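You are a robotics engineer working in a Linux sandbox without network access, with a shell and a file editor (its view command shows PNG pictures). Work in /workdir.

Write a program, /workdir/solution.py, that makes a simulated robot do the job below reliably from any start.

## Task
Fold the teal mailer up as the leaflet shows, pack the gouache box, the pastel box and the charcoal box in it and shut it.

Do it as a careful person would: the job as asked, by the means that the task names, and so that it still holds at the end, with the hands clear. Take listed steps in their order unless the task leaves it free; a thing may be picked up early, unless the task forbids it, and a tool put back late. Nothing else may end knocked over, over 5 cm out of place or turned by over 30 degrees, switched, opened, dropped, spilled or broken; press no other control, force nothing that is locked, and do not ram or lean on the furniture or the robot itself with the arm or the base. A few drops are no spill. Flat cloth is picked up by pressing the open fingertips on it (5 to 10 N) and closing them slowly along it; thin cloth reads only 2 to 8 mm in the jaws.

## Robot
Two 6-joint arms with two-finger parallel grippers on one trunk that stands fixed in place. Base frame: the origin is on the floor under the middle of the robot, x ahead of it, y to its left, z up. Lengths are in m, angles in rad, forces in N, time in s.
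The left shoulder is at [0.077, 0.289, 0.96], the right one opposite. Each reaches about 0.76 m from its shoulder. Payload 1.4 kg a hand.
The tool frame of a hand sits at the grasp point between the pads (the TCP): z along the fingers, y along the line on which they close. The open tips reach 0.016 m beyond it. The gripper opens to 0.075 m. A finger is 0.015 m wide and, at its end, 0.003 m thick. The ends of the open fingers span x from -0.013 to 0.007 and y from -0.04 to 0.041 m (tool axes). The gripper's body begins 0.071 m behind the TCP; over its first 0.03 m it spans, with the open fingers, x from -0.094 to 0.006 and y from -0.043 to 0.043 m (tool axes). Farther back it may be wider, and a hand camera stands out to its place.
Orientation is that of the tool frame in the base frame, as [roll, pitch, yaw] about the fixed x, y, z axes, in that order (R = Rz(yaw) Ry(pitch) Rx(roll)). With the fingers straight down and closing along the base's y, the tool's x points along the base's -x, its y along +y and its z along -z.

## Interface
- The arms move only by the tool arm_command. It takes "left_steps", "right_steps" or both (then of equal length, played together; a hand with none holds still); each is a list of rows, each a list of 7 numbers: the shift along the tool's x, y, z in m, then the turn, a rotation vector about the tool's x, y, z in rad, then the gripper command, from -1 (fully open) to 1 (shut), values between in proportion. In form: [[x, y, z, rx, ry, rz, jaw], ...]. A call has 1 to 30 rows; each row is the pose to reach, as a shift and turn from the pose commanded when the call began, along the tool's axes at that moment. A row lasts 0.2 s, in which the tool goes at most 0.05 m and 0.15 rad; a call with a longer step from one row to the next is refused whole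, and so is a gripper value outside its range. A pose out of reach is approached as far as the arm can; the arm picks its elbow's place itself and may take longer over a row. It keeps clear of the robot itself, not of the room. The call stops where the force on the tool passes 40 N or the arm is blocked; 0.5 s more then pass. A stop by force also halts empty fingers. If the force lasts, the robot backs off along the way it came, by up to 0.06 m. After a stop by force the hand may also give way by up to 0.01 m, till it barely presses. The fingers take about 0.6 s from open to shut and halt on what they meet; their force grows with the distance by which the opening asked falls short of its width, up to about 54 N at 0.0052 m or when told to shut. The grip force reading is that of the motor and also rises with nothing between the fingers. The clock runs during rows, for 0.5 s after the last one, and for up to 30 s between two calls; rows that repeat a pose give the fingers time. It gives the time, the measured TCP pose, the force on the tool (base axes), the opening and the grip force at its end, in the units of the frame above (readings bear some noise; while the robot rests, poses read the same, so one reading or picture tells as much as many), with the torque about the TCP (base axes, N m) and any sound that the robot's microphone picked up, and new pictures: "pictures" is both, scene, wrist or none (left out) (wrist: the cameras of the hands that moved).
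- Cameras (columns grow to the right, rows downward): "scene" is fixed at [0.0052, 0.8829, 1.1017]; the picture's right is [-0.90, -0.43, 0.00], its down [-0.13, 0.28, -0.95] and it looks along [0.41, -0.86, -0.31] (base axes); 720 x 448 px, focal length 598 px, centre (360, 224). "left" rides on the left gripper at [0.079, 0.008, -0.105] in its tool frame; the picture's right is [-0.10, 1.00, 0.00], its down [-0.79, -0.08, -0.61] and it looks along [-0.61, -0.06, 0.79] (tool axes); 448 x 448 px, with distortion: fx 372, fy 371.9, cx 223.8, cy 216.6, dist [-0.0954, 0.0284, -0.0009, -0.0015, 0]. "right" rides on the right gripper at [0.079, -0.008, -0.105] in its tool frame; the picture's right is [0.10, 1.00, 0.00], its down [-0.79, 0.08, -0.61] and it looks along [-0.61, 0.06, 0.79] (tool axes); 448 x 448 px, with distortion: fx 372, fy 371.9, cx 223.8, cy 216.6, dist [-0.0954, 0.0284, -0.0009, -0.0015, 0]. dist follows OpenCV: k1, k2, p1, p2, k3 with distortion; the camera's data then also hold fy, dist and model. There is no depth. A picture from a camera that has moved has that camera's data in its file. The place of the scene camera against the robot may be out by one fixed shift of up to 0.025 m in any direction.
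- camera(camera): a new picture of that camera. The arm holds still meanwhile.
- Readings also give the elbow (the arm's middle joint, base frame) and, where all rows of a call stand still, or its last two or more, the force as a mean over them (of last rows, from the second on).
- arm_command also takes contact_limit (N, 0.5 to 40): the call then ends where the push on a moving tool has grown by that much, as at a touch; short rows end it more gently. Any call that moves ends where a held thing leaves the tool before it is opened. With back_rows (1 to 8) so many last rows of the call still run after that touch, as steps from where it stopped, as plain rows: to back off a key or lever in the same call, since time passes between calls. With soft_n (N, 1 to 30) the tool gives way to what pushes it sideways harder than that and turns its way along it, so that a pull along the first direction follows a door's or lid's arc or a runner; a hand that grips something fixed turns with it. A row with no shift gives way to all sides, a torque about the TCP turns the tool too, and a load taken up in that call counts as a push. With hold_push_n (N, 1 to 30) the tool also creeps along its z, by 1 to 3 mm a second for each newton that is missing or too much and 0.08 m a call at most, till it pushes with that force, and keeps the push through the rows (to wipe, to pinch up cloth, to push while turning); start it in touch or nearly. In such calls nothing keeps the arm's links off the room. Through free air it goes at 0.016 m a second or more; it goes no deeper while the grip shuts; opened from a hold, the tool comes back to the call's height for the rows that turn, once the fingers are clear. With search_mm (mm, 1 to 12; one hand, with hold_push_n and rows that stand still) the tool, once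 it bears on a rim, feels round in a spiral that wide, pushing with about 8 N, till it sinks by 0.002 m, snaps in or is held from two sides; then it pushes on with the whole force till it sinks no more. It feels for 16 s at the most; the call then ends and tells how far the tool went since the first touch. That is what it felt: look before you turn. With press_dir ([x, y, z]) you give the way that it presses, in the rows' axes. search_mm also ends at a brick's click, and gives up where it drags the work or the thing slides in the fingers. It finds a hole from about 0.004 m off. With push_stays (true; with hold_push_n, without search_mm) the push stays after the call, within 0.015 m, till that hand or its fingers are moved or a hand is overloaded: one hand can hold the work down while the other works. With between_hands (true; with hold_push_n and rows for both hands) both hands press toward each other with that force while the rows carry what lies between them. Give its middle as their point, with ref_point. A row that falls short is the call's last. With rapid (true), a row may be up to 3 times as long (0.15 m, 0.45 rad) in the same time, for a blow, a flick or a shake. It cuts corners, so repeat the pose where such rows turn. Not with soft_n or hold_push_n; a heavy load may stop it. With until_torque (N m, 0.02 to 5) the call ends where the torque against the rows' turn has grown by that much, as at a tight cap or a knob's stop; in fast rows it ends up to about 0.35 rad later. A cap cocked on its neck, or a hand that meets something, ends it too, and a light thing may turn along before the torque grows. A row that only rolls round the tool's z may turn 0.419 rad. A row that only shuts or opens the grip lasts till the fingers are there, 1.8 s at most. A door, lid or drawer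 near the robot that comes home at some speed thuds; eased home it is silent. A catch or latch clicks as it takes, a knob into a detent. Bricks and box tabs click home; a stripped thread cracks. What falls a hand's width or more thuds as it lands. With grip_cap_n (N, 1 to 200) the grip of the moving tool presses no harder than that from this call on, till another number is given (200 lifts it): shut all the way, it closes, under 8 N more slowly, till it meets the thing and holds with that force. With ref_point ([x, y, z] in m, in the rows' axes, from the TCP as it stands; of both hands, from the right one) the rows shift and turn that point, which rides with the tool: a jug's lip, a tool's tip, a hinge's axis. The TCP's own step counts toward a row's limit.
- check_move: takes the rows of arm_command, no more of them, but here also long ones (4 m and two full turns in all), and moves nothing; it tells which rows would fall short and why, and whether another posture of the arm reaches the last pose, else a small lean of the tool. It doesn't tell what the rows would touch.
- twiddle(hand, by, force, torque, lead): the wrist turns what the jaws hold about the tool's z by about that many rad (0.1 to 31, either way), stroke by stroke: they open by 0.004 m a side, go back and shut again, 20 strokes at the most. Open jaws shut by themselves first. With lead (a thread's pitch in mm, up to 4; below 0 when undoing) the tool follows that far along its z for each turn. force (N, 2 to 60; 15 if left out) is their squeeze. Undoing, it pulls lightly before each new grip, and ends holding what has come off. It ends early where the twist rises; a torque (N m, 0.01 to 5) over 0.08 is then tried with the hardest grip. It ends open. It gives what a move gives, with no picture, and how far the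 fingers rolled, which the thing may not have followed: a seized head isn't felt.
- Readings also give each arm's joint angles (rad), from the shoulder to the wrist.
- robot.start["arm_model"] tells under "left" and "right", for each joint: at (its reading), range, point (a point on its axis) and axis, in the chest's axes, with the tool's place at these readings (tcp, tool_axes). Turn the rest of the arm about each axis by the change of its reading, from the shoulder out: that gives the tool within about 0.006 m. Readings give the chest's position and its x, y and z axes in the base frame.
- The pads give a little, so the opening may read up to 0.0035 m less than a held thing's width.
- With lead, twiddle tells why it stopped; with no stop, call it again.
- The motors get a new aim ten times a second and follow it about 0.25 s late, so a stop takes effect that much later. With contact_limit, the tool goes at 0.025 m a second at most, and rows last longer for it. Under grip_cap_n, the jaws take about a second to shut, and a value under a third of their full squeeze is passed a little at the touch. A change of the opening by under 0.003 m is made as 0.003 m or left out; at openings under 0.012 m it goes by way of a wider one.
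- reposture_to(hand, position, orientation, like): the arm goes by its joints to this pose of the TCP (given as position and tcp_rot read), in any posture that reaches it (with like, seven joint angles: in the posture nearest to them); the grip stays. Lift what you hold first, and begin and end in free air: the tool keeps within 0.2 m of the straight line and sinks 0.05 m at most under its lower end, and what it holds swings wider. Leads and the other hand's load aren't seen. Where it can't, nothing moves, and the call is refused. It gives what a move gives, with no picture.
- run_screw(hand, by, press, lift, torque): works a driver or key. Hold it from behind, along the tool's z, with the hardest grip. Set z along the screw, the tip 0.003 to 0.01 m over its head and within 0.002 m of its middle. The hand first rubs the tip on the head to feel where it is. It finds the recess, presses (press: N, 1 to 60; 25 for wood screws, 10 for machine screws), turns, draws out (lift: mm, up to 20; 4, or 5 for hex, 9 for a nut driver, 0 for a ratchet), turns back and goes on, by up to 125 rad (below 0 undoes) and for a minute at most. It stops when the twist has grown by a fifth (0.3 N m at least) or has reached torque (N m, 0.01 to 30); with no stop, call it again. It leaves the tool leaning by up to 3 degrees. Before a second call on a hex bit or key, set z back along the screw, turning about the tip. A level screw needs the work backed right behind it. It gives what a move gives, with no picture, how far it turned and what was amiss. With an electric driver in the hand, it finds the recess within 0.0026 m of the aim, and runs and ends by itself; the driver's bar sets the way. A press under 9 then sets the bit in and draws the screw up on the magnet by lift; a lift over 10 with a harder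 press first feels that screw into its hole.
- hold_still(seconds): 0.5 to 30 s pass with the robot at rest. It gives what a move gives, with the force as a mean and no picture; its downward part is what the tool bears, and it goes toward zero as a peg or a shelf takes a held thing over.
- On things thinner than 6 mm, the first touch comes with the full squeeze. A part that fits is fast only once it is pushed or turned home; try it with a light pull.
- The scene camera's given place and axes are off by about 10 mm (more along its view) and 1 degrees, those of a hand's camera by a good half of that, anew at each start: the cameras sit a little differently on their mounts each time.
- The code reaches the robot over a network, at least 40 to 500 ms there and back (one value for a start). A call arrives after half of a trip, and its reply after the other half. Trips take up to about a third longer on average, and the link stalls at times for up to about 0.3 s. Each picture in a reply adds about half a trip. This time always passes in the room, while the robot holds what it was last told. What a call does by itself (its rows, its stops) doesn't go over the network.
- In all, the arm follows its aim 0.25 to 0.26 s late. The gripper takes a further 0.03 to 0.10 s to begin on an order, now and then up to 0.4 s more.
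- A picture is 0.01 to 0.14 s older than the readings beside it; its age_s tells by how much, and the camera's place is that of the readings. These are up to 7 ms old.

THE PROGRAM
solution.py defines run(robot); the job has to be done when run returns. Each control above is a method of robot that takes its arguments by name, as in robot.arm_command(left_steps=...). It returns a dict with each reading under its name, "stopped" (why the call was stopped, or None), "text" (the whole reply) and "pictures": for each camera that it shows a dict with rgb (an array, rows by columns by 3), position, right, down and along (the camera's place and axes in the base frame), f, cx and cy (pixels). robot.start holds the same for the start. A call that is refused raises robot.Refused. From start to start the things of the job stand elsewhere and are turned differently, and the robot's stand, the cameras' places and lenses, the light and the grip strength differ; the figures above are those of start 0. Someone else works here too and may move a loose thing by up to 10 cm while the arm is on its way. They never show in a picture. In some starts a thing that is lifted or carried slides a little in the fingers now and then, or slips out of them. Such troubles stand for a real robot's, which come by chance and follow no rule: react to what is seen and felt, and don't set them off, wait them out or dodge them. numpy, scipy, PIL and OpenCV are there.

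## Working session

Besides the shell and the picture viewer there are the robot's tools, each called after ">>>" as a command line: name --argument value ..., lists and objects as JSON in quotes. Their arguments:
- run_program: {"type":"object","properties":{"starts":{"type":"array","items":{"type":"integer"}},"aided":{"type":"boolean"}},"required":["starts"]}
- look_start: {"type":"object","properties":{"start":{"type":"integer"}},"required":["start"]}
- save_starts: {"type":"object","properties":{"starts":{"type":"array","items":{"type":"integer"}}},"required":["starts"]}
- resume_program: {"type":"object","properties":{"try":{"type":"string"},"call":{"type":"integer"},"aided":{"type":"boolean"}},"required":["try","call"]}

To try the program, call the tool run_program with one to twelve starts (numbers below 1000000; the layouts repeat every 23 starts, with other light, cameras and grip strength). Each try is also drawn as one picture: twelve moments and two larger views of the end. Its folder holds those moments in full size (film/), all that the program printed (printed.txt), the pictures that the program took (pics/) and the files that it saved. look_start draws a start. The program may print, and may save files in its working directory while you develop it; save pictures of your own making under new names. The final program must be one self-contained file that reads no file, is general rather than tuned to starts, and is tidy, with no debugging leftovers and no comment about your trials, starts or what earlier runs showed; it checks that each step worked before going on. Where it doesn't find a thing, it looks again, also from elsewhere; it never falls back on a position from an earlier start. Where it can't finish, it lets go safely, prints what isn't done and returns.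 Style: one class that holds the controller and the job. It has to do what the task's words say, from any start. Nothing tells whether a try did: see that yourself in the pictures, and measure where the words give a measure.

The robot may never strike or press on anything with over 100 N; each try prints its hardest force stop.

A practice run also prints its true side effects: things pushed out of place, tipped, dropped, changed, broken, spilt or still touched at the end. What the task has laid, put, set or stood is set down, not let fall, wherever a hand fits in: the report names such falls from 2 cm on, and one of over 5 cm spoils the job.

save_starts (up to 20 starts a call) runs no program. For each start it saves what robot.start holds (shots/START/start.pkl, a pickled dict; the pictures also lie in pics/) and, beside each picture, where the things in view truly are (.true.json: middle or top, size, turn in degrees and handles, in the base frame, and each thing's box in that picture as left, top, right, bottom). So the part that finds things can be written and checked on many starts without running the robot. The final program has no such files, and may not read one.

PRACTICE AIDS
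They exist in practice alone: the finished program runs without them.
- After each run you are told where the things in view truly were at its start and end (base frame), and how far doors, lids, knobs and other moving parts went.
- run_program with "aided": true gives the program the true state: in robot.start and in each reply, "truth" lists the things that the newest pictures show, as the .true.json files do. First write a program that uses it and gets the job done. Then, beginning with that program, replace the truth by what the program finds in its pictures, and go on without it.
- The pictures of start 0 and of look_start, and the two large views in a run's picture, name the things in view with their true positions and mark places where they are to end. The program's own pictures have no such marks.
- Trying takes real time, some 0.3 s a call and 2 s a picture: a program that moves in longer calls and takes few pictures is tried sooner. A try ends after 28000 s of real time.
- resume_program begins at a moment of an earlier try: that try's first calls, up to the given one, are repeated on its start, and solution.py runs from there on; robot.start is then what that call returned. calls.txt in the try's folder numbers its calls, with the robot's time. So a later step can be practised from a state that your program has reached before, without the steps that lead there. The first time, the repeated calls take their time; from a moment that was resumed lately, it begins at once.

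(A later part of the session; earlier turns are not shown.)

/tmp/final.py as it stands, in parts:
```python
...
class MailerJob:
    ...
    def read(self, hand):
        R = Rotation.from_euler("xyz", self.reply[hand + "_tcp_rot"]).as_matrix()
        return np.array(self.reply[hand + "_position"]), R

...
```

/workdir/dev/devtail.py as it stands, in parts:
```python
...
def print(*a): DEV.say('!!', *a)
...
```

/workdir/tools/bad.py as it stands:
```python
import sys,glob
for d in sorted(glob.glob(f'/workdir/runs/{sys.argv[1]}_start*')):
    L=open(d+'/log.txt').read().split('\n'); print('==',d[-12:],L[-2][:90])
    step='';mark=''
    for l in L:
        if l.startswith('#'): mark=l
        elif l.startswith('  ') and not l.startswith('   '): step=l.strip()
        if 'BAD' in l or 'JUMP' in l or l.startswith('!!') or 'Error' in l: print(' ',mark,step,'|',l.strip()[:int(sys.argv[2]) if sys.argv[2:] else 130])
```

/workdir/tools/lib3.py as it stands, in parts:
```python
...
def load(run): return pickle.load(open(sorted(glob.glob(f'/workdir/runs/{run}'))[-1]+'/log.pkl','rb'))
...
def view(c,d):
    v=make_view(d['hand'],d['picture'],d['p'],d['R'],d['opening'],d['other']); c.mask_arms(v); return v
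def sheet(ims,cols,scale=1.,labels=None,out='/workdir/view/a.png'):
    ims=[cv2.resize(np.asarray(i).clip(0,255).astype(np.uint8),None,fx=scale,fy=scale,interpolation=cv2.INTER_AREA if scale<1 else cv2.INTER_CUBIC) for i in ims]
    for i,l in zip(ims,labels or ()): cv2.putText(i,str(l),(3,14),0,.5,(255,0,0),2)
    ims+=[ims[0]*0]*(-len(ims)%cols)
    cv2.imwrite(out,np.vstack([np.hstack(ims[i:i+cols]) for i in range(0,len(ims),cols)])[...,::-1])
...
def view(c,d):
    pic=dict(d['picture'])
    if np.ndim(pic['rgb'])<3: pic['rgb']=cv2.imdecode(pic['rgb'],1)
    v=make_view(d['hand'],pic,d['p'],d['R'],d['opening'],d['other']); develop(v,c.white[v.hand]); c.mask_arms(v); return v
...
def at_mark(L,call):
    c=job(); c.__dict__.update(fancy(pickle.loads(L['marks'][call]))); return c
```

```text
truly, parts that move: teal mailer front wall turns from 90 (shut) to 0 (open) degrees: 0 at the start, 0 to 147.9 on the way, 89.3 at the end; teal mailer back wall turns from 90 (shut) to 0 (open) degrees: -0 at the start, -0.1 to 142.2 on the way, 91.1 at the end; teal mailer left outer wall turns from 90 (shut) to 0 (open) degrees: 0 at the start, 0 to 90.4 on the way, 89.6 at the end; teal mailer left front ear turns from 90 (shut) to 0 (open) degrees: -0 at the start, -27.8 to 143.3 on the way, 89.5 at the end; teal mailer right outer wall turns from 90 (shut) to 0 (open) degrees: 0 at the start, 0 to 90.4 on the way, 89.6 at the end; teal mailer right front ear turns from 90 (shut) to 0 (open) degrees: -0 at the start, -27.8 to 157.5 on the way, 89.5 at the end; teal mailer left wall top turns from 90 (shut) to 0 (open) degrees: 0 at the start, -0.2 to 98.7 on the way, 93.3 at the end; teal mailer left back ear turns from 90 (shut) to 0 (open) degrees: 0 at the start, -12.8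 to 160.4 on the way, 89.5 at the end

start 1007: the program ran to its end; ended at 1598 s after 1175 calls; force stops 0; side effects: none; picture: runs/087_start1007/film.png
truly, at the start (base frame, m): teal mailer middle [0.328, 0.04, 0.741], turned -63.0 degrees; gouache box middle [0.447, -0.325, 0.748], turned -38.0 degrees; teal mailer inside top [0.332, 0.042, 0.743], turned -63.0 degrees; pastel box middle [0.322, -0.321, 0.748], turned 6.0 degrees; charcoal box middle [0.405, -0.192, 0.751], turned 28.0 degrees; teal mailer front wall middle [0.246, -0.001, 0.741], turned to 0.0 degrees (shut 90.0, open 0.0); teal mailer left front ear middle [0.192, 0.108, 0.741], turned to -0.0 degrees (shut 90.0, open 0.0); teal mailer left outer wall middle [0.269, 0.158, 0.741], turned to -0.0 degrees (shut 90.0, open 0.0); teal mailer right front ear middle [0.301, -0.109, 0.741], turned to -0.0 degrees (shut 90.0, open 0.0); teal mailer back wall middle [0.411, 0.081, 0.741], turned to -0.0 degrees (shut 90.0, open 0.0); teal mailer left wall top middle [0.253, 0.191, 0.741], turned to 0.0 degrees (shut 90.0, open 0.0); teal mailer right outer wall middle [0.387, -0.078, 0.742], turned to 0.0 degrees (shut 90.0, open 0.0); teal mailer left back ear middle [0.355, 0.189, 0.741], turned to 0.0 degrees (shut 90.0, open 0.0); teal mailer left inner wall middle [0.236, 0.223, 0.741], turned to 0.0 degrees (shut 90.0, open 0.0); teal mailer right wall top middle [0.404, -0.111, 0.742], turned to -0.0 degrees (shut 90.0, open 0.0); teal mailer right back ear middle [0.464, -0.028, 0.741], turned to -0.0 degrees (shut 90.0, open 0.0)
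truly, at the end (base frame, m): teal mailer middle [0.4, 0.017, 0.741], turned -102.0 degrees; teal mailer left wall top middle [0.42, 0.11, 0.808], turned to 93.2 degrees (shut 90.0, open 0.0); teal mailer right wall top middle [0.38, -0.076, 0.808], turned to 91.7 degrees (shut 90.0, open 0.0); teal mailer left outer wall middle [0.421, 0.114, 0.775], turned to 89.6 degrees (shut 90.0, open 0.0); teal mailer right outer wall middle [0.38, -0.079, 0.775], turned to 89.6 degrees (shut 90.0, open 0.0); violet segment middle [0.259, 0.529, 0.752], turned -101.0 degrees; teal mailer left inner wall middle [0.419, 0.107, 0.775], turned to 86.2 degrees (shut 90.0, open 0.0); teal mailer right inner wall middle [0.381, -0.072, 0.775], turned to 87.7 degrees (shut 90.0, open 0.0); teal mailer right lid wing middle [0.384, -0.067, 0.781], turned to 93.2 degrees (shut 90.0, open 0.0); green segment middle [0.329, 0.529, 0.752], turned 94.0 degrees; teal mailer front wall middle [0.342, 0.03, 0.775], turned to 89.4 degrees (shut 90.0, open 0.0); teal mailer tuck flap middle [0.345, 0.029, 0.774], turned to 88.1 degrees (shut 90.0, open 0.0); teal mailer lid middle [0.401, 0.017, 0.806], turned to 91.5 degrees (shut 90.0, open 0.0); vermilion segment middle [0.261, 0.617, 0.753], turned 79.0 degrees; leaflet middle [0.631, -0.274, 0.873], turned -90.0 degrees; red segment middle [0.329, 0.617, 0.752], turned 93.0 degrees
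truly, parts that move: teal mailer front wall turns from 90 (shut) to 0 (open) degrees: 0 at the start, -0.1 to 148.3 on the way, 89.4 at the end; teal mailer left front ear turns from 90 (shut) to 0 (open) degrees: -0 at the start, -27.8 to 154.7 on the way, 89.5 at the end; teal mailer left outer wall turns from 90 (shut) to 0 (open) degrees: -0 at the start, -0 to 90.4 on the way, 89.6 at the end; teal mailer right front ear turns from 90 (shut) to 0 (open) degrees: -0 at the start, -27.8 to 153.2 on the way, 89.5 at the end; teal mailer back wall turns from 90 (shut) to 0 (open) degrees: -0 at the start, -0.1 to 144 on the way, 90.8 at the end; teal mailer left wall top turns from 90 (shut) to 0 (open) degrees: 0 at the start, -0.1 to 99.7 on the way, 93.2 at the end; teal mailer right outer wall turns from 90 (shut) to 0 (open) degrees: 0 at the start, 0 to 90.4 on the way, 89.6 at the end; teal mailer left back ear turns from 90 (shut) to 0 (open) degrees: 0 at the start, -17.5 to 160.2 on the way, 89.5 at the end

start 994: the program ran to its end; ended at 1574 s after 1548 calls; force stops 2, the hardest at 40 N; side effects: none; picture: runs/087_start994/film.png
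truly, at the start (base frame, m): teal mailer middle [0.29, 0.204, 0.742], turned -60.0 degrees; gouache box middle [0.594, 0.059, 0.748], turned 150.0 degrees; teal mailer inside top [0.294, 0.206, 0.743], turned -60.0 degrees; pastel box middle [0.639, -0.252, 0.748], turned -135.0 degrees; charcoal box middle [0.624, -0.135, 0.748], turned 69.0 degrees; teal mailer back wall middle [0.37, 0.25, 0.742], turned to 0.0 degrees (shut 90.0, open 0.0); teal mailer right back ear middle [0.43, 0.144, 0.742], turned to -0.0 degrees (shut 90.0, open 0.0); teal mailer front wall middle [0.21, 0.158, 0.742], turned to -0.0 degrees (shut 90.0, open 0.0); teal mailer left back ear middle [0.309, 0.355, 0.742], turned to -0.0 degrees (shut 90.0, open 0.0); teal mailer right outer wall middle [0.356, 0.09, 0.742], turned to 0.0 degrees (shut 90.0, open 0.0); teal mailer left outer wall middle [0.224, 0.319, 0.742], turned to 0.0 degrees (shut 90.0, open 0.0); teal mailer lid middle [0.449, 0.296, 0.742], turned to -0.0 degrees (shut 90.0, open 0.0); teal mailer right wall top middle [0.374, 0.058, 0.742], turned to -0.0 degrees (shut 90.0, open 0.0); teal mailer left wall top middle [0.206, 0.35, 0.742], turned to -0.0 degrees (shut 90.0, open 0.0); teal mailer right front ear middle [0.272, 0.054, 0.742], turned to -0.0 degrees (shut 90.0, open 0.0); teal mailer right lid wing middle [0.505, 0.199, 0.742], turned to -0.0 degrees (shut 90.0, open 0.0)
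truly, at the end (base frame, m): teal mailer middle [0.426, 0.038, 0.741], turned -108.0 degrees; charcoal box middle [0.427, 0.037, 0.785], turned 72.0 degrees; teal mailer left wall top middle [0.455, 0.128, 0.808], turned to 93.0 degrees (shut 90.0, open 0.0); teal mailer right wall top middle [0.397, -0.053, 0.808], turned to 91.1 degrees (shut 90.0, open 0.0); teal mailer left outer wall middle [0.456, 0.131, 0.775], turned to 89.6 degrees (shut 90.0, open 0.0); teal mailer left inner wall middle [0.454, 0.125, 0.775], turned to 86.3 degrees (shut 90.0, open 0.0); teal mailer front wall middle [0.37, 0.056, 0.775], turned to 89.3 degrees (shut 90.0, open 0.0); teal mailer tuck flap middle [0.373, 0.055, 0.774], turned to 88.3 degrees (shut 90.0, open 0.0); orange triangle middle [0.109, 0.506, 0.752], turned 45.0 degrees; teal mailer right outer wall middle [0.396, -0.056, 0.775], turned to 89.6 degrees (shut 90.0, open 0.0); teal mailer right inner wall middle [0.399, -0.05, 0.775], turned to 88.2 degrees (shut 90.0, open 0.0); teal mailer lid middle [0.427, 0.037, 0.806], turned to 91.3 degrees (shut 90.0, open 0.0); teal mailer right lid wing middle [0.402, -0.044, 0.781], turned to 94.0 degrees (shut 90.0, open 0.0); teal mailer back wall middle [0.482, 0.02, 0.775], turned to 91.0 degrees (shut 90.0, open 0.0)
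truly, parts that move: teal mailer back wall turns from 90 (shut) to 0 (open) degrees: 0 at the start, -0.1 to 143.2 on the way, 91 at the end; teal mailer right back ear turns from 90 (shut) to 0 (open) degrees: -0 at the start, -14.9 to 158 on the way, 89.5 at the end; teal mailer front wall turns from 90 (shut) to 0 (open) degrees: -0 at the start, -0 to 143.9 on the way, 89.3 at the end; teal mailer left back ear turns from 90 (shut) to 0 (open) degrees: -0 at the start, -14.9 to 165.4 on the way, 89.5 at the end; teal mailer right outer wall turns from 90 (shut) to 0 (open) degrees: 0 at the start, 0 to 90.4 on the way, 89.6 at the end; teal mailer left outer wall turns from 90 (shut) to 0 (open) degrees: 0 at the start, 0 to 90.4 on the way, 89.6 at the end; teal mailer lid turns from 90 (shut) to 0 (open) degrees: -0 at the start, -35.7 to 91.4 on the way, 91.3 at the end; teal mailer right wall top turns from 90 (shut) to 0 (open) degrees: -0 at the start, -0.2 to 99.1 on the way, 91.1 at the end

start 999: the program ran to its end; ended at 1226 s after 1093 calls; force stops 0; side effects: none; picture: runs/087_start999/film.png
truly, at the start (base frame, m): teal mailer middle [0.301, 0.126, 0.742], turned -23.0 degrees; gouache box middle [0.662, -0.036, 0.748], turned 129.0 degrees; teal mailer inside top [0.302, 0.13, 0.743], turned -23.0 degrees; pastel box middle [0.489, -0.151, 0.748], turned 118.0 degrees; charcoal box middle [0.578, -0.074, 0.748], turned -34.0 degrees; teal mailer back wall middle [0.336, 0.211, 0.742], turned to 0.0 degrees (shut 90.0, open 0.0); teal mailer lid middle [0.371, 0.295, 0.742], turned to -0.0 degrees (shut 90.0, open 0.0); teal mailer right back ear middle [0.448, 0.163, 0.742], turned to -0.0 degrees (shut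 90.0, open 0.0); teal mailer left back ear middle [0.224, 0.257, 0.742], turned to -0.0 degrees (shut 90.0, open 0.0); teal mailer right lid wing middle [0.475, 0.252, 0.742], turned to -0.0 degrees (shut 90.0, open 0.0); teal mailer right outer wall middle [0.422, 0.075, 0.742], turned to 0.0 degrees (shut 90.0, open 0.0); teal mailer left lid wing middle [0.268, 0.339, 0.742], turned to -0.0 degrees (shut 90.0, open 0.0); teal mailer left outer wall middle [0.179, 0.177, 0.742], turned to 0.0 degrees (shut 90.0, open 0.0); teal mailer front wall middle [0.265, 0.041, 0.742], turned to -0.0 degrees (shut 90.0, open 0.0); teal mailer right wall top middle [0.456, 0.061, 0.742], turned to -0.0 degrees (shut 90.0, open 0.0); teal mailer tuck flap middle [0.405, 0.376, 0.742], turned to 0.0 degrees (shut 90.0, open 0.0)
truly, at the end (base frame, m): teal mailer middle [0.412, 0.049, 0.741], turned -91.0 degrees; gouache box middle [0.582, -0.311, 0.765], turned 133.0 degrees; teal mailer inside top [0.416, 0.049, 0.743], turned -91.0 degrees; pastel box middle [0.579, -0.309, 0.748], turned 134.0 degrees; charcoal box middle [0.649, -0.182, 0.748], turned 31.0 degrees; teal mailer left front ear middle [0.379, 0.145, 0.774], turned to 88.5 degrees (shut 90.0, open 0.0); teal mailer left inner wall middle [0.414, 0.254, 0.742], turned to -0.0 degrees (shut 90.0, open 0.0); teal mailer right inner wall middle [0.41, -0.104, 0.794], turned to 53.3 degrees (shut 90.0, open 0.0); teal mailer left outer wall middle [0.413, 0.181, 0.742], turned to 0.1 degrees (shut 90.0, open 0.0); teal mailer left lid wing middle [0.516, 0.16, 0.857], turned to 0.1 degrees (shut 90.0, open 0.0); teal mailer left back ear middle [0.453, 0.143, 0.779], turned to 90.8 degrees (shut 90.0, open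 0.0); teal mailer right wall top middle [0.41, -0.116, 0.761], turned to 45.5 degrees (shut 90.0, open 0.0); teal mailer front wall middle [0.352, 0.05, 0.775], turned to 88.9 degrees (shut 90.0, open 0.0); teal mailer right front ear middle [0.377, -0.045, 0.774], turned to 90.1 degrees (shut 90.0, open 0.0); teal mailer right outer wall middle [0.41, -0.082, 0.75], turned to 14.3 degrees (shut 90.0, open 0.0); teal mailer right lid wing middle [0.514, -0.064, 0.856], turned to -1.4 degrees (shut 90.0, open 0.0)
truly, parts that move: teal mailer back wall turns from 90 (shut) to 0 (open) degrees: 0 at the start, -0.2 to 144.7 on the way, 77.5 at the end; teal mailer lid turns from 90 (shut) to 0 (open) degrees: -0 at the start, -36.9 to 9.2 on the way, -18 at the end; teal mailer right back ear turns from 90 (shut) to 0 (open) degrees: -0 at the start, -19 to 159.1 on the way, 90.8 at the end; teal mailer left back ear turns from 90 (shut) to 0 (open) degrees: -0 at the start, -19 to 167.3 on the way, 90.8 at the end; teal mailer right lid wing turns from 90 (shut) to 0 (open) degrees: -0 at the start, -3.1 to 0.1 on the way, -1.4 at the end; teal mailer right outer wall turns from 90 (shut) to 0 (open) degrees: 0 at the start, 0 to 90.4 on the way, 14.3 at the end; teal mailer left lid wing turns from 90 (shut) to 0 (open) degrees: -0 at the start, -0 to 0.1 on the way, 0.1 at the end; teal mailer left outer wall turns from 90 (shut) to 0 (open) degrees: 0 at the start, -0.2 to 5.2 on the way, 0.1 at the end

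start 1004: the program ran to its end; ended at 1764 s after 1423 calls; force stops 0; side effects: none; picture: runs/087_start1004/film.png
truly, at the start (base frame, m): teal mailer middle [0.327, 0.127, 0.741], turned -24.0 degrees; gouache box middle [0.72, -0.096, 0.748], turned 29.0 degrees; teal mailer inside top [0.328, 0.13, 0.743], turned -24.0 degrees; pastel box middle [0.565, -0.22, 0.748], turned -52.0 degrees; charcoal box middle [0.579, -0.085, 0.748], turned 129.0 degrees; teal mailer front wall middle [0.29, 0.042, 0.741], turned to 0.0 degrees (shut 90.0, open 0.0); teal mailer left front ear middle [0.179, 0.092, 0.741], turned to -0.0 degrees (shut 90.0, open 0.0); teal mailer left outer wall middle [0.206, 0.18, 0.741], turned to -0.0 degrees (shut 90.0, open 0.0); teal mailer right front ear middle [0.401, -0.005, 0.741], turned to -0.0 degrees (shut 90.0, open 0.0); teal mailer left wall top middle [0.172, 0.195, 0.741], turned to 0.0 degrees (shut 90.0, open 0.0); teal mailer back wall middle [0.364, 0.212, 0.741], turned to -0.0 degrees (shut 90.0, open 0.0); teal mailer left back ear middle [0.252, 0.259, 0.741], turned to 0.0 degrees (shut 90.0, open 0.0); teal mailer left inner wall middle [0.139, 0.209, 0.741], turned to 0.0 degrees (shut 90.0, open 0.0); teal mailer right outer wall middle [0.448, 0.074, 0.741], turned to -0.0 degrees (shut 90.0, open 0.0); teal mailer right back ear middle [0.474, 0.162, 0.741], turned to 0.0 degrees (shut 90.0, open 0.0); teal mailer right wall top middle [0.481, 0.059, 0.741], turned to 0.0 degrees (shut 90.0, open 0.0)
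truly, at the end (base frame, m): teal mailer left wall top middle [0.421, 0.143, 0.808], turned to 93.3 degrees (shut 90.0, open 0.0); teal mailer left outer wall middle [0.421, 0.147, 0.775], turned to 89.6 degrees (shut 90.0, open 0.0); teal mailer left inner wall middle [0.42, 0.14, 0.775], turned to 86.1 degrees (shut 90.0, open 0.0); teal mailer right wall top middle [0.382, -0.043, 0.808], turned to 91.7 degrees (shut 90.0, open 0.0); teal mailer front wall middle [0.343, 0.062, 0.775], turned to 89.4 degrees (shut 90.0, open 0.0); teal mailer lid middle [0.402, 0.05, 0.806], turned to 91.5 degrees (shut 90.0, open 0.0); orange triangle middle [0.109, 0.506, 0.752], turned 45.0 degrees; teal mailer right outer wall middle [0.382, -0.046, 0.775], turned to 89.6 degrees (shut 90.0, open 0.0); teal mailer right inner wall middle [0.383, -0.039, 0.775], turned to 87.7 degrees (shut 90.0, open 0.0); teal mailer right lid wing middle [0.386, -0.033, 0.781], turned to 94.7 degrees (shut 90.0, open 0.0); teal mailer right back ear middle [0.414, -0.05, 0.773], turned to 89.5 degrees (shut 90.0, open 0.0); teal mailer back wall middle [0.459, 0.038, 0.775], turned to 90.8 degrees (shut 90.0, open 0.0)
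truly, parts that move: teal mailer front wall turns from 90 (shut) to 0 (open) degrees: 0 at the start, 0 to 150.6 on the way, 89.4 at the end; teal mailer left front ear turns from 90 (shut) to 0 (open) degrees: -0 at the start, -37.9 to 152 on the way, 89.5 at the end; teal mailer left outer wall turns from 90 (shut) to 0 (open) degrees: -0 at the start, -0.1 to 90.4 on the way, 89.6 at the end; teal mailer right front ear turns from 90 (shut) to 0 (open) degrees: -0 at the start, -37.9 to 161.6 on the way, 89.5 at the end; teal mailer left wall top turns from 90 (shut) to 0 (open) degrees: 0 at the start, -0.2 to 99.6 on the way, 93.3 at the end; teal mailer back wall turns from 90 (shut) to 0 (open) degrees: -0 at the start, -0.6 to 137.9 on the way, 90.8 at the end; teal mailer left back ear turns from 90 (shut) to 0 (open) degrees: 0 at the start, -4.8 to 164.9 on the way, 89.5 at the end; teal mailer left inner wall turns from 90 (shut) to 0 (open) degrees: 0 at the start, -0.1 to 110.8 on the way, 86.1 at the end

start 1010: the program ran to its end; ended at 1740 s after 1344 calls; force stops 0; side effects: none; picture: runs/087_start1010/film.png
truly, at the start (base frame, m): teal mailer middle [0.324, 0.179, 0.741], turned -33.0 degrees; gouache box middle [0.571, -0.037, 0.748], turned -87.0 degrees; teal mailer inside top [0.327, 0.182, 0.743], turned -33.0 degrees; pastel box middle [0.441, -0.158, 0.748], turned -40.0 degrees; charcoal box middle [0.469, -0.063, 0.748], turned -43.0 degrees; teal mailer back wall middle [0.375, 0.257, 0.741], turned to -0.0 degrees (shut 90.0, open 0.0); teal mailer left back ear middle [0.272, 0.322, 0.741], turned to 0.0 degrees (shut 90.0, open 0.0); teal mailer left outer wall middle [0.214, 0.251, 0.741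], turned to -0.0 degrees (shut 90.0, open 0.0); teal mailer front wall middle [0.274, 0.102, 0.741], turned to 0.0 degrees (shut 90.0, open 0.0); teal mailer lid middle [0.424, 0.333, 0.741], turned to -0.0 degrees (shut 90.0, open 0.0); teal mailer left wall top middle [0.183, 0.271, 0.741], turned to 0.0 degrees (shut 90.0, open 0.0); teal mailer right back ear middle [0.476, 0.189, 0.741], turned to 0.0 degrees (shut 90.0, open 0.0); teal mailer right outer wall middle [0.435, 0.107, 0.741], turned to -0.0 degrees (shut 90.0, open 0.0); teal mailer left front ear middle [0.173, 0.169, 0.741], turned to -0.0 degrees (shut 90.0, open 0.0); teal mailer left lid wing middle [0.331, 0.394, 0.741], turned to 0.0 degrees (shut 90.0, open 0.0); teal mailer left inner wall middle [0.152, 0.291, 0.741], turned to 0.0 degrees (shut 90.0, open 0.0)
truly, at the end (base frame, m): teal mailer middle [0.403, 0.04, 0.741], turned -103.0 degrees; teal mailer left wall top middle [0.424, 0.133, 0.808], turned to 93.2 degrees (shut 90.0, open 0.0); teal mailer left outer wall middle [0.424, 0.137, 0.775], turned to 89.6 degrees (shut 90.0, open 0.0); teal mailer left inner wall middle [0.423, 0.13, 0.775], turned to 86.2 degrees (shut 90.0, open 0.0); teal mailer right wall top middle [0.382, -0.052, 0.808], turned to 91.8 degrees (shut 90.0, open 0.0); teal mailer front wall middle [0.345, 0.054, 0.775], turned to 89.4 degrees (shut 90.0, open 0.0); teal mailer right outer wall middle [0.381, -0.056, 0.775], turned to 89.6 degrees (shut 90.0, open 0.0); teal mailer lid middle [0.403, 0.04, 0.806], turned to 91.3 degrees (shut 90.0, open 0.0); teal mailer right inner wall middle [0.383, -0.049, 0.775], turned to 87.6 degrees (shut 90.0, open 0.0); teal mailer right lid wing middle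 [0.385, -0.042, 0.781], turned to 95.2 degrees (shut 90.0, open 0.0); orange triangle middle [0.038, 0.506, 0.752], turned 45.0 degrees; teal mailer back wall middle [0.46, 0.028, 0.775], turned to 91.0 degrees (shut 90.0, open 0.0)
truly, parts that move: teal mailer back wall turns from 90 (shut) to 0 (open) degrees: -0 at the start, -0.3 to 143.8 on the way, 91 at the end; teal mailer left back ear turns from 90 (shut) to 0 (open) degrees: 0 at the start, -17 to 171.8 on the way, 89.5 at the end; teal mailer left outer wall turns from 90 (shut) to 0 (open) degrees: -0 at the start, -0.1 to 90.4 on the way, 89.6 at the end; teal mailer front wall turns from 90 (shut) to 0 (open) degrees: 0 at the start, 0 to 148.9 on the way, 89.4 at the end; teal mailer lid turns from 90 (shut) to 0 (open) degrees: -0 at the start, -36.4 to 91.4 on the way, 91.3 at the end; teal mailer left wall top turns from 90 (shut) to 0 (open) degrees: 0 at the start, -0.1 to 99.8 on the way, 93.2 at the end; teal mailer right back ear turns from 90 (shut) to 0 (open) degrees: 0 at the start, -17 to 157.2 on the way, 89.5 at the end; teal mailer right outer wall turns from 90 (shut) to 0 (open) degrees: -0 at the start, -0 to 90.4 on the way, 89.6 at the end

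start 991: the program ran to its end; ended at 1110 s after 1155 calls; force stops 0; side effects: none; picture: runs/087_start991/film.png
truly, at the start (base frame, m): teal mailer middle [0.304, 0.169, 0.741], turned -104.0 degrees; gouache box middle [0.481, -0.074, 0.748], turned 156.0 degrees; teal mailer inside top [0.308, 0.168, 0.743], turned -104.0 degrees; pastel box middle [0.271, -0.153, 0.748], turned -83.0 degrees; charcoal box middle [0.423, -0.208, 0.748], turned 47.0 degrees; teal mailer right outer wall middle [0.274, 0.041, 0.741], turned to -0.0 degrees (shut 90.0, open 0.0); teal mailer back wall middle [0.395, 0.147, 0.741], turned to -0.0 degrees (shut 90.0, open 0.0); teal mailer front wall middle [0.215, 0.191, 0.741], turned to 0.0 degrees (shut 90.0, open 0.0); teal mailer right inner wall middle [0.256, -0.03, 0.741], turned to 0.0 degrees (shut 90.0, open 0.0); teal mailer right back ear middle [0.365, 0.03, 0.741], turned to 0.0 degrees (shut 90.0, open 0.0); teal mailer right wall top middle [0.265, 0.005, 0.741], turned to 0.0 degrees (shut 90.0, open 0.0); teal mailer left outer wall middle [0.335, 0.297, 0.741], turned to -0.0 degrees (shut 90.0, open 0.0); teal mailer lid middle [0.483, 0.126, 0.741], turned to -0.0 degrees (shut 90.0, open 0.0); teal mailer left back ear middle [0.421, 0.266, 0.741], turned to 0.0 degrees (shut 90.0, open 0.0); teal mailer left front ear middle [0.244, 0.308, 0.741], turned to -0.0 degrees (shut 90.0, open 0.0); teal mailer right lid wing middle [0.457, 0.017, 0.741], turned to 0.0 degrees (shut 90.0, open 0.0)
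truly, at the end (base frame, m): teal mailer middle [0.418, 0.048, 0.741], turned -102.0 degrees; charcoal box middle [0.417, 0.043, 0.785], turned 77.0 degrees; teal mailer left wall top middle [0.438, 0.14, 0.808], turned to 93.2 degrees (shut 90.0, open 0.0); teal mailer left outer wall middle [0.439, 0.144, 0.775], turned to 89.6 degrees (shut 90.0, open 0.0); teal mailer right wall top middle [0.397, -0.045, 0.808], turned to 91.2 degrees (shut 90.0, open 0.0); teal mailer front wall middle [0.36, 0.06, 0.775], turned to 89.3 degrees (shut 90.0, open 0.0); teal mailer lid middle [0.418, 0.047, 0.806], turned to 91.2 degrees (shut 90.0, open 0.0); teal mailer right outer wall middle [0.396, -0.049, 0.775], turned to 89.6 degrees (shut 90.0, open 0.0); teal mailer right inner wall middle [0.398, -0.042, 0.775], turned to 88.2 degrees (shut 90.0, open 0.0); teal mailer right lid wing middle [0.4, -0.037, 0.781], turned to 92.2 degrees (shut 90.0, open 0.0); teal mailer right back ear middle [0.428, -0.052, 0.773], turned to 89.5 degrees (shut 90.0, open 0.0); teal mailer back wall middle [0.475, 0.035, 0.775], turned to 91.1 degrees (shut 90.0, open 0.0); leaflet middle [0.644, -0.228, 0.873], turned -90.0 degrees
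truly, parts that move: teal mailer right outer wall turns from 90 (shut) to 0 (open) degrees: -0 at the start, -0 to 90.4 on the way, 89.6 at the end; teal mailer back wall turns from 90 (shut) to 0 (open) degrees: -0 at the start, -0.1 to 143 on the way, 91.1 at the end; teal mailer front wall turns from 90 (shut) to 0 (open) degrees: 0 at the start, 0 to 141 on the way, 89.3 at the end; teal mailer right inner wall turns from 90 (shut) to 0 (open) degrees: 0 at the start, 0 to 109.3 on the way, 88.2 at the end; teal mailer right back ear turns from 90 (shut) to 0 (open) degrees: 0 at the start, -14.5 to 154.4 on the way, 89.5 at the end; teal mailer right wall top turns from 90 (shut) to 0 (open) degrees: 0 at the start, -0.1 to 95.7 on the way, 91.2 at the end; teal mailer left outer wall turns from 90 (shut) to 0 (open) degrees: -0 at the start, -0 to 90.4 on the way, 89.6 at the end; teal mailer lid turns from 90 (shut) to 0 (open) degrees: -0 at the start, -36.4 to 91.3 on the way, 91.2 at the end

start 1009: the program ran to its end; ended at 1415 s after 1169 calls; force stops 0; side effects: none; picture: runs/087_start1009/film.png
truly, at the start (base frame, m): teal mailer middle [0.344, 0.182, 0.741], turned -86.0 degrees; gouache box middle [0.486, -0.192, 0.748], turned 172.0 degrees; teal mailer inside top [0.348, 0.183, 0.743], turned -86.0 degrees; pastel box middle [0.305, -0.193, 0.748], turned -2.0 degrees; charcoal box middle [0.395, -0.244, 0.748], turned -97.0 degrees; teal mailer right outer wall middle [0.354, 0.051, 0.741], turned to -0.0 degrees (shut 90.0, open 0.0); teal mailer right front ear middle [0.262, 0.055, 0.741], turned to -0.0 degrees (shut 90.0, open 0.0); teal mailer front wall middle [0.252, 0.176, 0.741], turned to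 -0.0 degrees (shut 90.0, open 0.0); teal mailer right wall top middle [0.356, 0.014, 0.741], turned to 0.0 degrees (shut 90.0, open 0.0); teal mailer right inner wall middle [0.359, -0.022, 0.741], turned to 0.0 degrees (shut 90.0, open 0.0); teal mailer right back ear middle [0.444, 0.068, 0.741], turned to 0.0 degrees (shut 90.0, open 0.0); teal mailer back wall middle [0.436, 0.189, 0.741], turned to -0.0 degrees (shut 90.0, open 0.0); teal mailer left front ear middle [0.244, 0.297, 0.741], turned to -0.0 degrees (shut 90.0, open 0.0); teal mailer left outer wall middle [0.335, 0.314, 0.741], turned to -0.0 degrees (shut 90.0, open 0.0); teal mailer right lid wing middle [0.535, 0.084, 0.741], turned to 0.0 degrees (shut 90.0, open 0.0); teal mailer lid middle [0.527, 0.196, 0.741], turned to -0.0 degrees (shut 90.0, open 0.0)
truly, at the end (base frame, m): teal mailer middle [0.416, 0.021, 0.741], turned -104.0 degrees; teal mailer left wall top middle [0.439, 0.114, 0.808], turned to 93.2 degrees (shut 90.0, open 0.0); teal mailer right wall top middle [0.392, -0.071, 0.808], turned to 91.7 degrees (shut 90.0, open 0.0); teal mailer left outer wall middle [0.44, 0.117, 0.775], turned to 89.6 degrees (shut 90.0, open 0.0); teal mailer left inner wall middle [0.438, 0.11, 0.775], turned to 86.2 degrees (shut 90.0, open 0.0); teal mailer right outer wall middle [0.391, -0.074, 0.775], turned to 89.6 degrees (shut 90.0, open 0.0); teal mailer right inner wall middle [0.393, -0.067, 0.775], turned to 87.7 degrees (shut 90.0, open 0.0); teal mailer right lid wing middle [0.396, -0.061, 0.781], turned to 94.8 degrees (shut 90.0, open 0.0); teal mailer front wall middle [0.358, 0.036, 0.775], turned to 89.3 degrees (shut 90.0, open 0.0); teal mailer tuck flap middle [0.361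, 0.035, 0.774], turned to 88.3 degrees (shut 90.0, open 0.0); teal mailer lid middle [0.416, 0.021, 0.806], turned to 91.3 degrees (shut 90.0, open 0.0); violet segment middle [0.309, 0.579, 0.752], turned -101.0 degrees; teal mailer back wall middle [0.472, 0.007, 0.775], turned to 91.0 degrees (shut 90.0, open 0.0); leaflet middle [0.669, -0.221, 0.873], turned -86.0 degrees
truly, parts that move: teal mailer right outer wall turns from 90 (shut) to 0 (open) degrees: -0 at the start, -0 to 90.4 on the way, 89.6 at the end; teal mailer right front ear turns from 90 (shut) to 0 (open) degrees: -0 at the start, -26.9 to 157.7 on the way, 89.6 at the end; teal mailer front wall turns from 90 (shut) to 0 (open) degrees: -0 at the start, -0 to 147.5 on the way, 89.3 at the end; teal mailer right wall top turns from 90 (shut) to 0 (open) degrees: 0 at the start, -0.1 to 98.3 on the way, 91.7 at the end; teal mailer right inner wall turns from 90 (shut) to 0 (open) degrees: 0 at the start, -0.1 to 110.6 on the way, 87.7 at the end; teal mailer right back ear turns from 90 (shut) to 0 (open) degrees: 0 at the start, -19.5 to 159.7 on the way, 89.5 at the end; teal mailer back wall turns from 90 (shut) to 0 (open) degrees: -0 at the start, -0.3 to 144.9 on the way, 91 at the end; teal mailer left front ear turns from 90 (shut) to 0 (open) degrees: -0 at the start, -26.9 to 154.1 on the way, 89.5 at the end
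```

```bash
cd /workdir; python3 tools/bad.py 087 110 | grep -v start999 | awk '/==/{p=1} p' | head -60
```

```text
== 87_start1002 calls 684 robot time 1201.0 real 1077 done: ['lid']
== 87_start1004 calls 803 robot time 1763.9 real 1337 done: ['lid']
  #393 fold_side right | !! right side wall: the right hand cannot reach its aim
  #633 move_box charcoal | !! charcoal box: the charcoal box has been moved
== 87_start1006 calls 671 robot time 1365.4 real 1154 done: ['lid']
  #456 move_box gouache 0 45 | !! gouache box: the right hand was stopped: stopped in row 1 (right hand): the held thing left the tool; the c
== 87_start1007 calls 659 robot time 1597.7 real 1275 done: ['lid']
  #171 pinch_up front | !! front and back walls: the right hand cannot reach its aim
== 87_start1008 calls 673 robot time 1235.4 real 1095 done: ['lid']
  #92 move_box charcoal 45 | !! clearing: the charcoal box is not in the fingers
== 87_start1009 calls 655 robot time 1414.4 real 1121 done: ['lid']
== 87_start1010 calls 755 robot time 1739.8 real 1379 done: ['lid']
== 087_start991 calls 649 robot time 1110.0 real 1108 done: ['lid']
== 087_start994 calls 866 robot time 1574.4 real 1413 done: ['lid']
  #88 move_box charcoal 0 45 | !! clearing: the right hand was stopped: stopped in row 3 (right hand): the held thing left the tool; the comm
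  #104 move_box gouache 45 | !! clearing: the right hand was stopped: stopped in row 3 (right hand): the held thing left the tool; the comm
  #403 fold_side right | !! right side wall: the right hand was stopped: stopped in row 2 (right hand): the force on the tool passed it
  #512 take_hold left side wall | !! left side wall: the right hand has no hold on the side wall
  #529 take_hold left side wall | !! left side wall: the right hand has no hold on the side wall
  #541 take_hold left side wall | !! left side wall: the right hand has no hold on the side wall
  #553 take_hold left side wall | !! left side wall: the right hand has no hold on the side wall
  #566 take_hold left side wall | !! left side wall: the right hand has no hold on the side wall
  #579 take_hold left side wall | !! left side wall: the right hand has no hold on the side wall
  #593 take_hold left side wall | !! left side wall: the right hand has no hold on the side wall
  #605 take_hold left side wall | !! left side wall: the right hand has no hold on the side wall
  #605 take_hold left side wall | !! the right hand has no hold on the side wall; not done: left side wall, gouache box, pastel box, charcoal bo
```

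```bash
cd /workdir && sed -n '/fold_ears right/,$p' runs/087_start999/log.txt | cut -c1-150 | head -50
```

```text
  fold_ears right
  take_hold right front middle
   glance #62 n117 m0.42 c0.91
  carry left 12
 ~0.07 ~0.05 ~0.05 ~0.03 ~0.01 ~0.01 ~0.01   look 9 r2 m0.60 c0.92 @422,55,-88 B=77 T=15
  take_hold right front wall
   glance #73 n151 m0.48 c0.97
   look 10 r2 m0.53 c0.96 @425,56,-87 B=61 rfe=91 rbe=94
#348
  fold_ears left
  take_hold left front wall
   glance #76 n160 m0.51 c0.94
   look 11 l2 m0.66 c0.97 @427,55,-88 lfe=90 lbe=98
#384
  take_hold left front wall
  take_hold right back ear
  lean_lid 
   look 12 r2 m0.66 c0.96 @429,56,-88 B=92 L=-18
#402
  fold_side right
   stop 425 row 2 (right hand): the held thing left the tool
      anchor r 4/12 -> 4/13 1.4s other 0 
   look 13 r5 m0.53 c0.95 @431,58,-87 lbe=95 ro=90 rt=101 ri=85 rbe=89
  press_side right
   look 14 r5 m0.54 c0.95 @431,57,-88 rt=69
#461
  wipe_again right
  press_side right
   look 15 r5 m0.53 c0.93 @431,58,-88 rt=100 rfe=94
#489
  wipe_again right
  press_side right
   look 16 r2 m0.31 c0.81 @431,56,-88 rt=90 ri=90
#512
  take_hold left side wall
!! left side wall: the right hand has no hold on the side wall
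      anchor l 2/4 -> 2/4 0.9s other 1 
   look 17 r2 m0.57 c0.89 @430,46,-86 B=81 T=11 lbe=91 rfe=90
#529
  take_hold left side wall
   glance #100 n37 m0.10 c0.79
!! left side wall: the right hand has no hold on the side wall
   look 18 l2 m0.63 c0.93 @422,46,-89
#541
  take_hold left side wall
   glance #103 n42 m0.18 c0.78
!! left side wall: the right hand has no hold on the side wall
   look 19 r2 m0.60 c0.86 @420,49,-90 B=77
#553
  take_hold left side wall
```

```bash
cd /workdir && sed -n '/^#403/,/take_hold left side/p' runs/087_start994/log.txt | cut -c1-150 | head -24; ./go2 False "c.VERBOSE=True; c.work_on_side('right'); c.VERBOSE=False; c.work_on_side('right')" 087_start999:402 087_start994:403
```

```text
#403
  fold_side right
   stop 425 row 2 (right hand): the held thing left the tool
   heard click, click 429
   stop 429 row 2 (right hand): the force on the tool passed its limit at 40 N (the readings are from 
!! right side wall: the right hand was stopped: stopped in row 2 (right hand): the force on the tool passed its limit at 40 N (the readings are from a
      anchor l 4/6 -> 3/4 0.8s other 0 
      anchor r 8/23 -> 3/11 0.8s other 0 
   look 16 r5 m0.63 c0.94 @425,99,-92 B=88 lbe=93 ro=91 rt=115 ri=73
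#447
  take_hold left front wall
   glance #89 n91 m0.63 c0.98
  take_hold right back ear
  wipe_again right
  press_side right
   stop 477 row 7 (right hand): the arm was blocked
   stop 479 row 3 (right hand): the arm was blocked
      anchor r 13/38 -> 3/7 1.5s other 0 
   look 17 r5 m0.66 c0.94 @427,102,-92 T=10 rt=111
#495
  wipe_again right
  press_side right
   stop 511 row 8 (right hand): the arm was blocked
   stop 513 row 3 (right hand): the arm was blocked
087_start999:402 -> 715
087_start994:403 -> 711
```

>>> resume_program --try "087_start999" --call 715 --aided true

```text
start 999: the program ran to its end; ended at 836 s after 122 calls; force stops 0; side effects: gift box left back ear is still touched; picture: runs/088_start999/film.png
truly, at the start (base frame, m): teal mailer middle [0.301, 0.126, 0.742], turned -23.0 degrees; gouache box middle [0.662, -0.036, 0.748], turned 129.0 degrees; teal mailer inside top [0.302, 0.13, 0.743], turned -23.0 degrees; pastel box middle [0.489, -0.151, 0.748], turned 118.0 degrees; charcoal box middle [0.578, -0.074, 0.748], turned -34.0 degrees; teal mailer back wall middle [0.336, 0.211, 0.742], turned to 0.0 degrees (shut 90.0, open 0.0); teal mailer lid middle [0.371, 0.295, 0.742], turned to -0.0 degrees (shut 90.0, open 0.0); teal mailer right back ear middle [0.448, 0.163, 0.742], turned to -0.0 degrees (shut 90.0, open 0.0); teal mailer left back ear middle [0.224, 0.257, 0.742], turned to -0.0 degrees (shut 90.0, open 0.0); teal mailer right lid wing middle [0.475, 0.252, 0.742], turned to -0.0 degrees (shut 90.0, open 0.0); teal mailer right outer wall middle [0.422, 0.075, 0.742], turned to 0.0 degrees (shut 90.0, open 0.0); teal mailer left lid wing middle [0.268, 0.339, 0.742], turned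 to -0.0 degrees (shut 90.0, open 0.0); teal mailer left outer wall middle [0.179, 0.177, 0.742], turned to 0.0 degrees (shut 90.0, open 0.0); teal mailer front wall middle [0.265, 0.041, 0.742], turned to -0.0 degrees (shut 90.0, open 0.0); teal mailer right wall top middle [0.456, 0.061, 0.742], turned to -0.0 degrees (shut 90.0, open 0.0); teal mailer tuck flap middle [0.405, 0.376, 0.742], turned to 0.0 degrees (shut 90.0, open 0.0)
truly, at the end (base frame, m): teal mailer middle [0.424, 0.057, 0.741], turned -89.0 degrees; teal mailer inside top [0.428, 0.057, 0.743], turned -89.0 degrees; pastel box middle [0.579, -0.309, 0.748], turned 134.0 degrees; charcoal box middle [0.649, -0.182, 0.748], turned 31.0 degrees; teal mailer left back ear middle [0.456, 0.151, 0.774], turned to 93.0 degrees (shut 90.0, open 0.0); teal mailer left front ear middle [0.39, 0.152, 0.774], turned to 89.0 degrees (shut 90.0, open 0.0); teal mailer left outer wall middle [0.422, 0.189, 0.742], turned to 0.2 degrees (shut 90.0, open 0.0); teal mailer left wall top middle [0.422, 0.226, 0.742], turned to 0.0 degrees (shut 90.0, open 0.0); teal mailer left lid wing middle [0.501, 0.17, 0.863], turned to 0.1 degrees (shut 90.0, open 0.0); teal mailer back wall middle [0.483, 0.057, 0.775], turned to 89.5 degrees (shut 90.0, open 0.0); teal mailer right wall top middle [0.425, -0.038, 0.808], turned to 93.2 degrees (shut 90.0, open 0.0); teal mailer front wall middle [0.364, 0.056, 0.775], turned to 88.9 degrees (shut 90.0, open 0.0); teal mailer left inner wall middle [0.421, 0.262, 0.742], turned to -0.1 degrees (shut 90.0, open 0.0); teal mailer right front ear middle [0.392, -0.039, 0.774], turned to 89.5 degrees (shut 90.0, open 0.0); teal mailer right lid wing middle [0.504, -0.054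, 0.863], turned to -1.3 degrees (shut 90.0, open 0.0); teal mailer right outer wall middle [0.425, -0.042, 0.775], turned to 89.6 degrees (shut 90.0, open 0.0)
truly, parts that move: teal mailer back wall turns from 90 (shut) to 0 (open) degrees: 0 at the start, -0.2 to 144.7 on the way, 89.5 at the end; teal mailer lid turns from 90 (shut) to 0 (open) degrees: -0 at the start, -36.9 to 9.2 on the way, -18.3 at the end; teal mailer right back ear turns from 90 (shut) to 0 (open) degrees: -0 at the start, -19 to 159.1 on the way, 89.5 at the end; teal mailer left back ear turns from 90 (shut) to 0 (open) degrees: -0 at the start, -19 to 167.3 on the way, 93 at the end; teal mailer right lid wing turns from 90 (shut) to 0 (open) degrees: -0 at the start, -3 to 0.1 on the way, -1.3 at the end; teal mailer right outer wall turns from 90 (shut) to 0 (open) degrees: 0 at the start, 0 to 90.4 on the way, 89.6 at the end; teal mailer left lid wing turns from 90 (shut) to 0 (open) degrees: -0 at the start, -0 to 0.1 on the way, 0.1 at the end; teal mailer left outer wall turns from 90 (shut) to 0 (open) degrees: 0 at the start, 0 to 5.1 on the way, 0.2 at the end
```

```bash
cd /workdir && cut -c1-140 runs/088_start999/log.txt | sed -n '13,50p'
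```

```text
       #426 r:95,-3,80 lag 0,-2,-5 w41.8 | 1,-7,0 t0 rt=25 ri=14 [89.2 92.3]
       #428 r:87,-2,70 lag 3,-3,-4 w44.0 | 1,-7,0 t0 rt=49 rw=-3 [89.2 92.3]
       #430 l:-93,25,37 lag -2,-4,-2 w2.2 | -0,-6,-1 t0 B=90 lbe=92 rt=51 [89.2 89.8]
       #432 r:88,-2,60 lag 2,-3,-5 w47.0 | -0,-6,-1 t0 rt=76 ri=11 [89.2 89.7]
       #434 r:88,-1,51 lag 1,-4,-5 w47.0 | -0,-6,-1 t0 ro=88 rt=98 [89.2 89.7]
       #436 r:87,0,42 lag 2,-5,-4 w44.2 | 1,-6,-1 t0 ri=32 rbe=91 [89.2 89.7]
       #438 r:88,-1,31 lag 4,-4,-2 w36.5 | 2,-6,-1 t0 ri=50 [89.2 89.5]
       #440 r:83,-4,24 lag 1,-1,-2 w33.8 | 2,-6,-1 t0 ri=54 [89.2 89.5]
       #442 r:81,-6,15 lag 2,1,-2 w37.0 | 2,-6,-1 t0 [89.2 89.5]
   stop 444 row 2 (right hand): the held thing left the tool
       #445 r:90,-3,16 lag 3,-2,-1 w14.5 | -2,-6,-1 t0 rt=72 ri=102 [89.2 89.5]
       #447 r:92,-3,16 lag 2,-2,-1 w8.4 | -3,-5,-1 t0 rt=68 ri=112 [89.1 89.6]
   heard click, click 449
       #449 r:93,-4,9 lag 2,-1,-2 w9.4 | -3,-5,-1 t0 rt=81 ri=100 [88.9 89.6]
       #451 r:95,-7,8 lag -2,2,2 w16.3 | -2,-5,0 t0 [88.9 89.6]
       #453 r:94,-6,97 lag 0,1,3 w30.4 | -2,-5,0 t0 [88.9 89.6]
      anchor r 4/4 -> 4/4 1.6s other 0 
   look 0 r2 m0.47 c0.94 @432,59,-88 err 6,-0,-0 lbe=93(98) rt=82(89) ri=98(89)
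  press_side right
       #463 r:82,-3,77 lag 1,-1,-3 w0.0 | -1,-6,0 t0 [88.9 89.6]
       #465 r:84,-9,64 lag -2,5,6 w0.0 | -1,-6,0 t0 ro=90 rt=94 ri=86 [88.9 89.6]
       #467 r:82,-3,99 lag -0,-1,1 w0.0 | 1,-7,-1 t0 [88.9 89.5]
   look 1 r2 m0.55 c0.94 @429,60,-88 err 4,3,1
  press_side right
   look 2 r2 m0.56 c0.94 @430,59,-89 err 6,2,0
END F=89 B=90 L=-18 lo=0 lt=0 li=-0 lfe=89 lbe=93 lw=0 ro=90 rt=93 ri=86 rfe=90 rbe=90 rw=-1
calls 482 robot time 835.1 real 79 done: ['left ears']
```

```bash
cd /workdir && python3 - <<'EOF'
exec(open('tools/lib3.py').read())
L=load('087_start999'); c=at_mark(L,402)
ims=[];lab=[]
for n in (13,14,15,16):
    for i in L['looks'][n]['views'][:2]:
        ims.append(view(c,L['views'][i]).rgb); lab.append(f'{n}:{i}')
print(ims[0].max())
sheet([i*(255 if i.max()<3 else 1) for i in ims],4,0.8,lab)
EOF
```

```text
255.0
```

View /workdir/view/a.png

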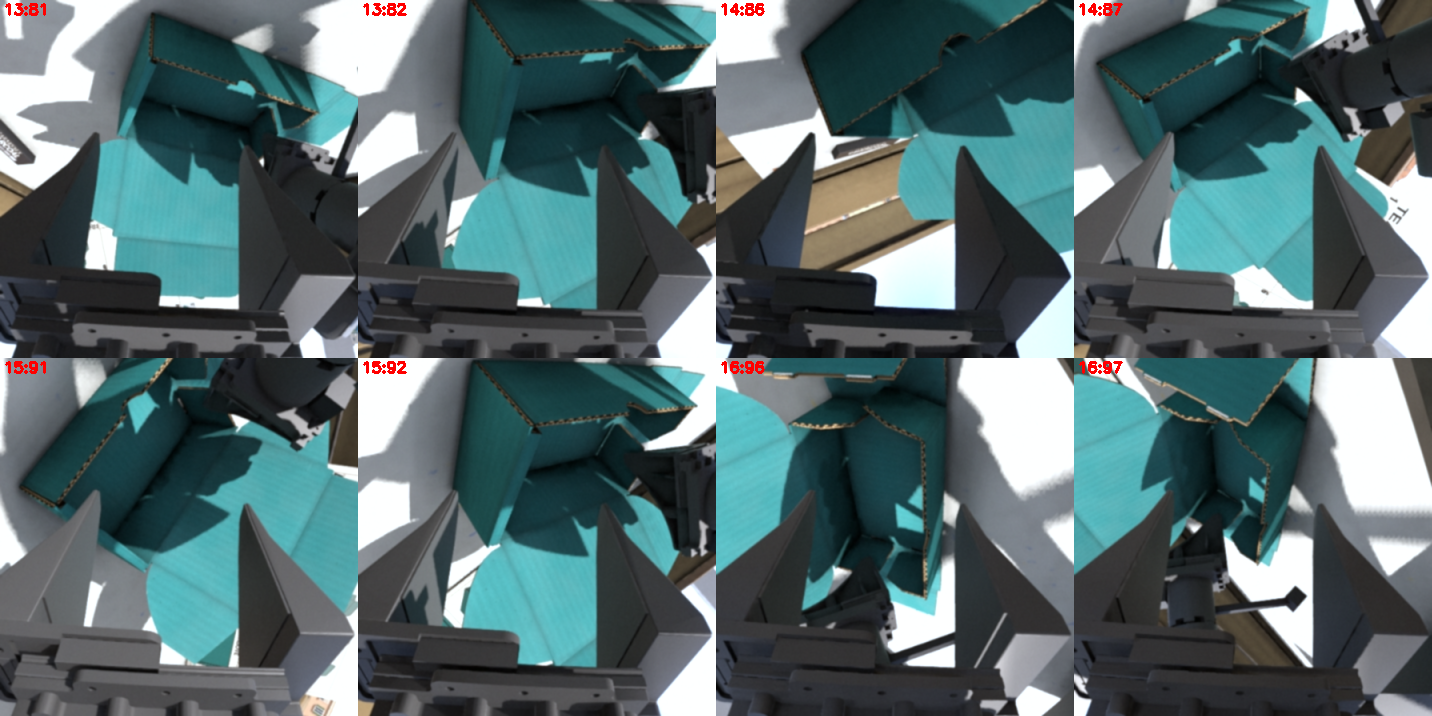

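```bash
cd /workdir && ./go2 False "c.VERBOSE=True; c.shown={}; c.tips('', 'right', 'left'); c.work_on_side('right'); c.work_on_side('right')" 087_start999:461
```

```text
087_start999:461 -> 822
```

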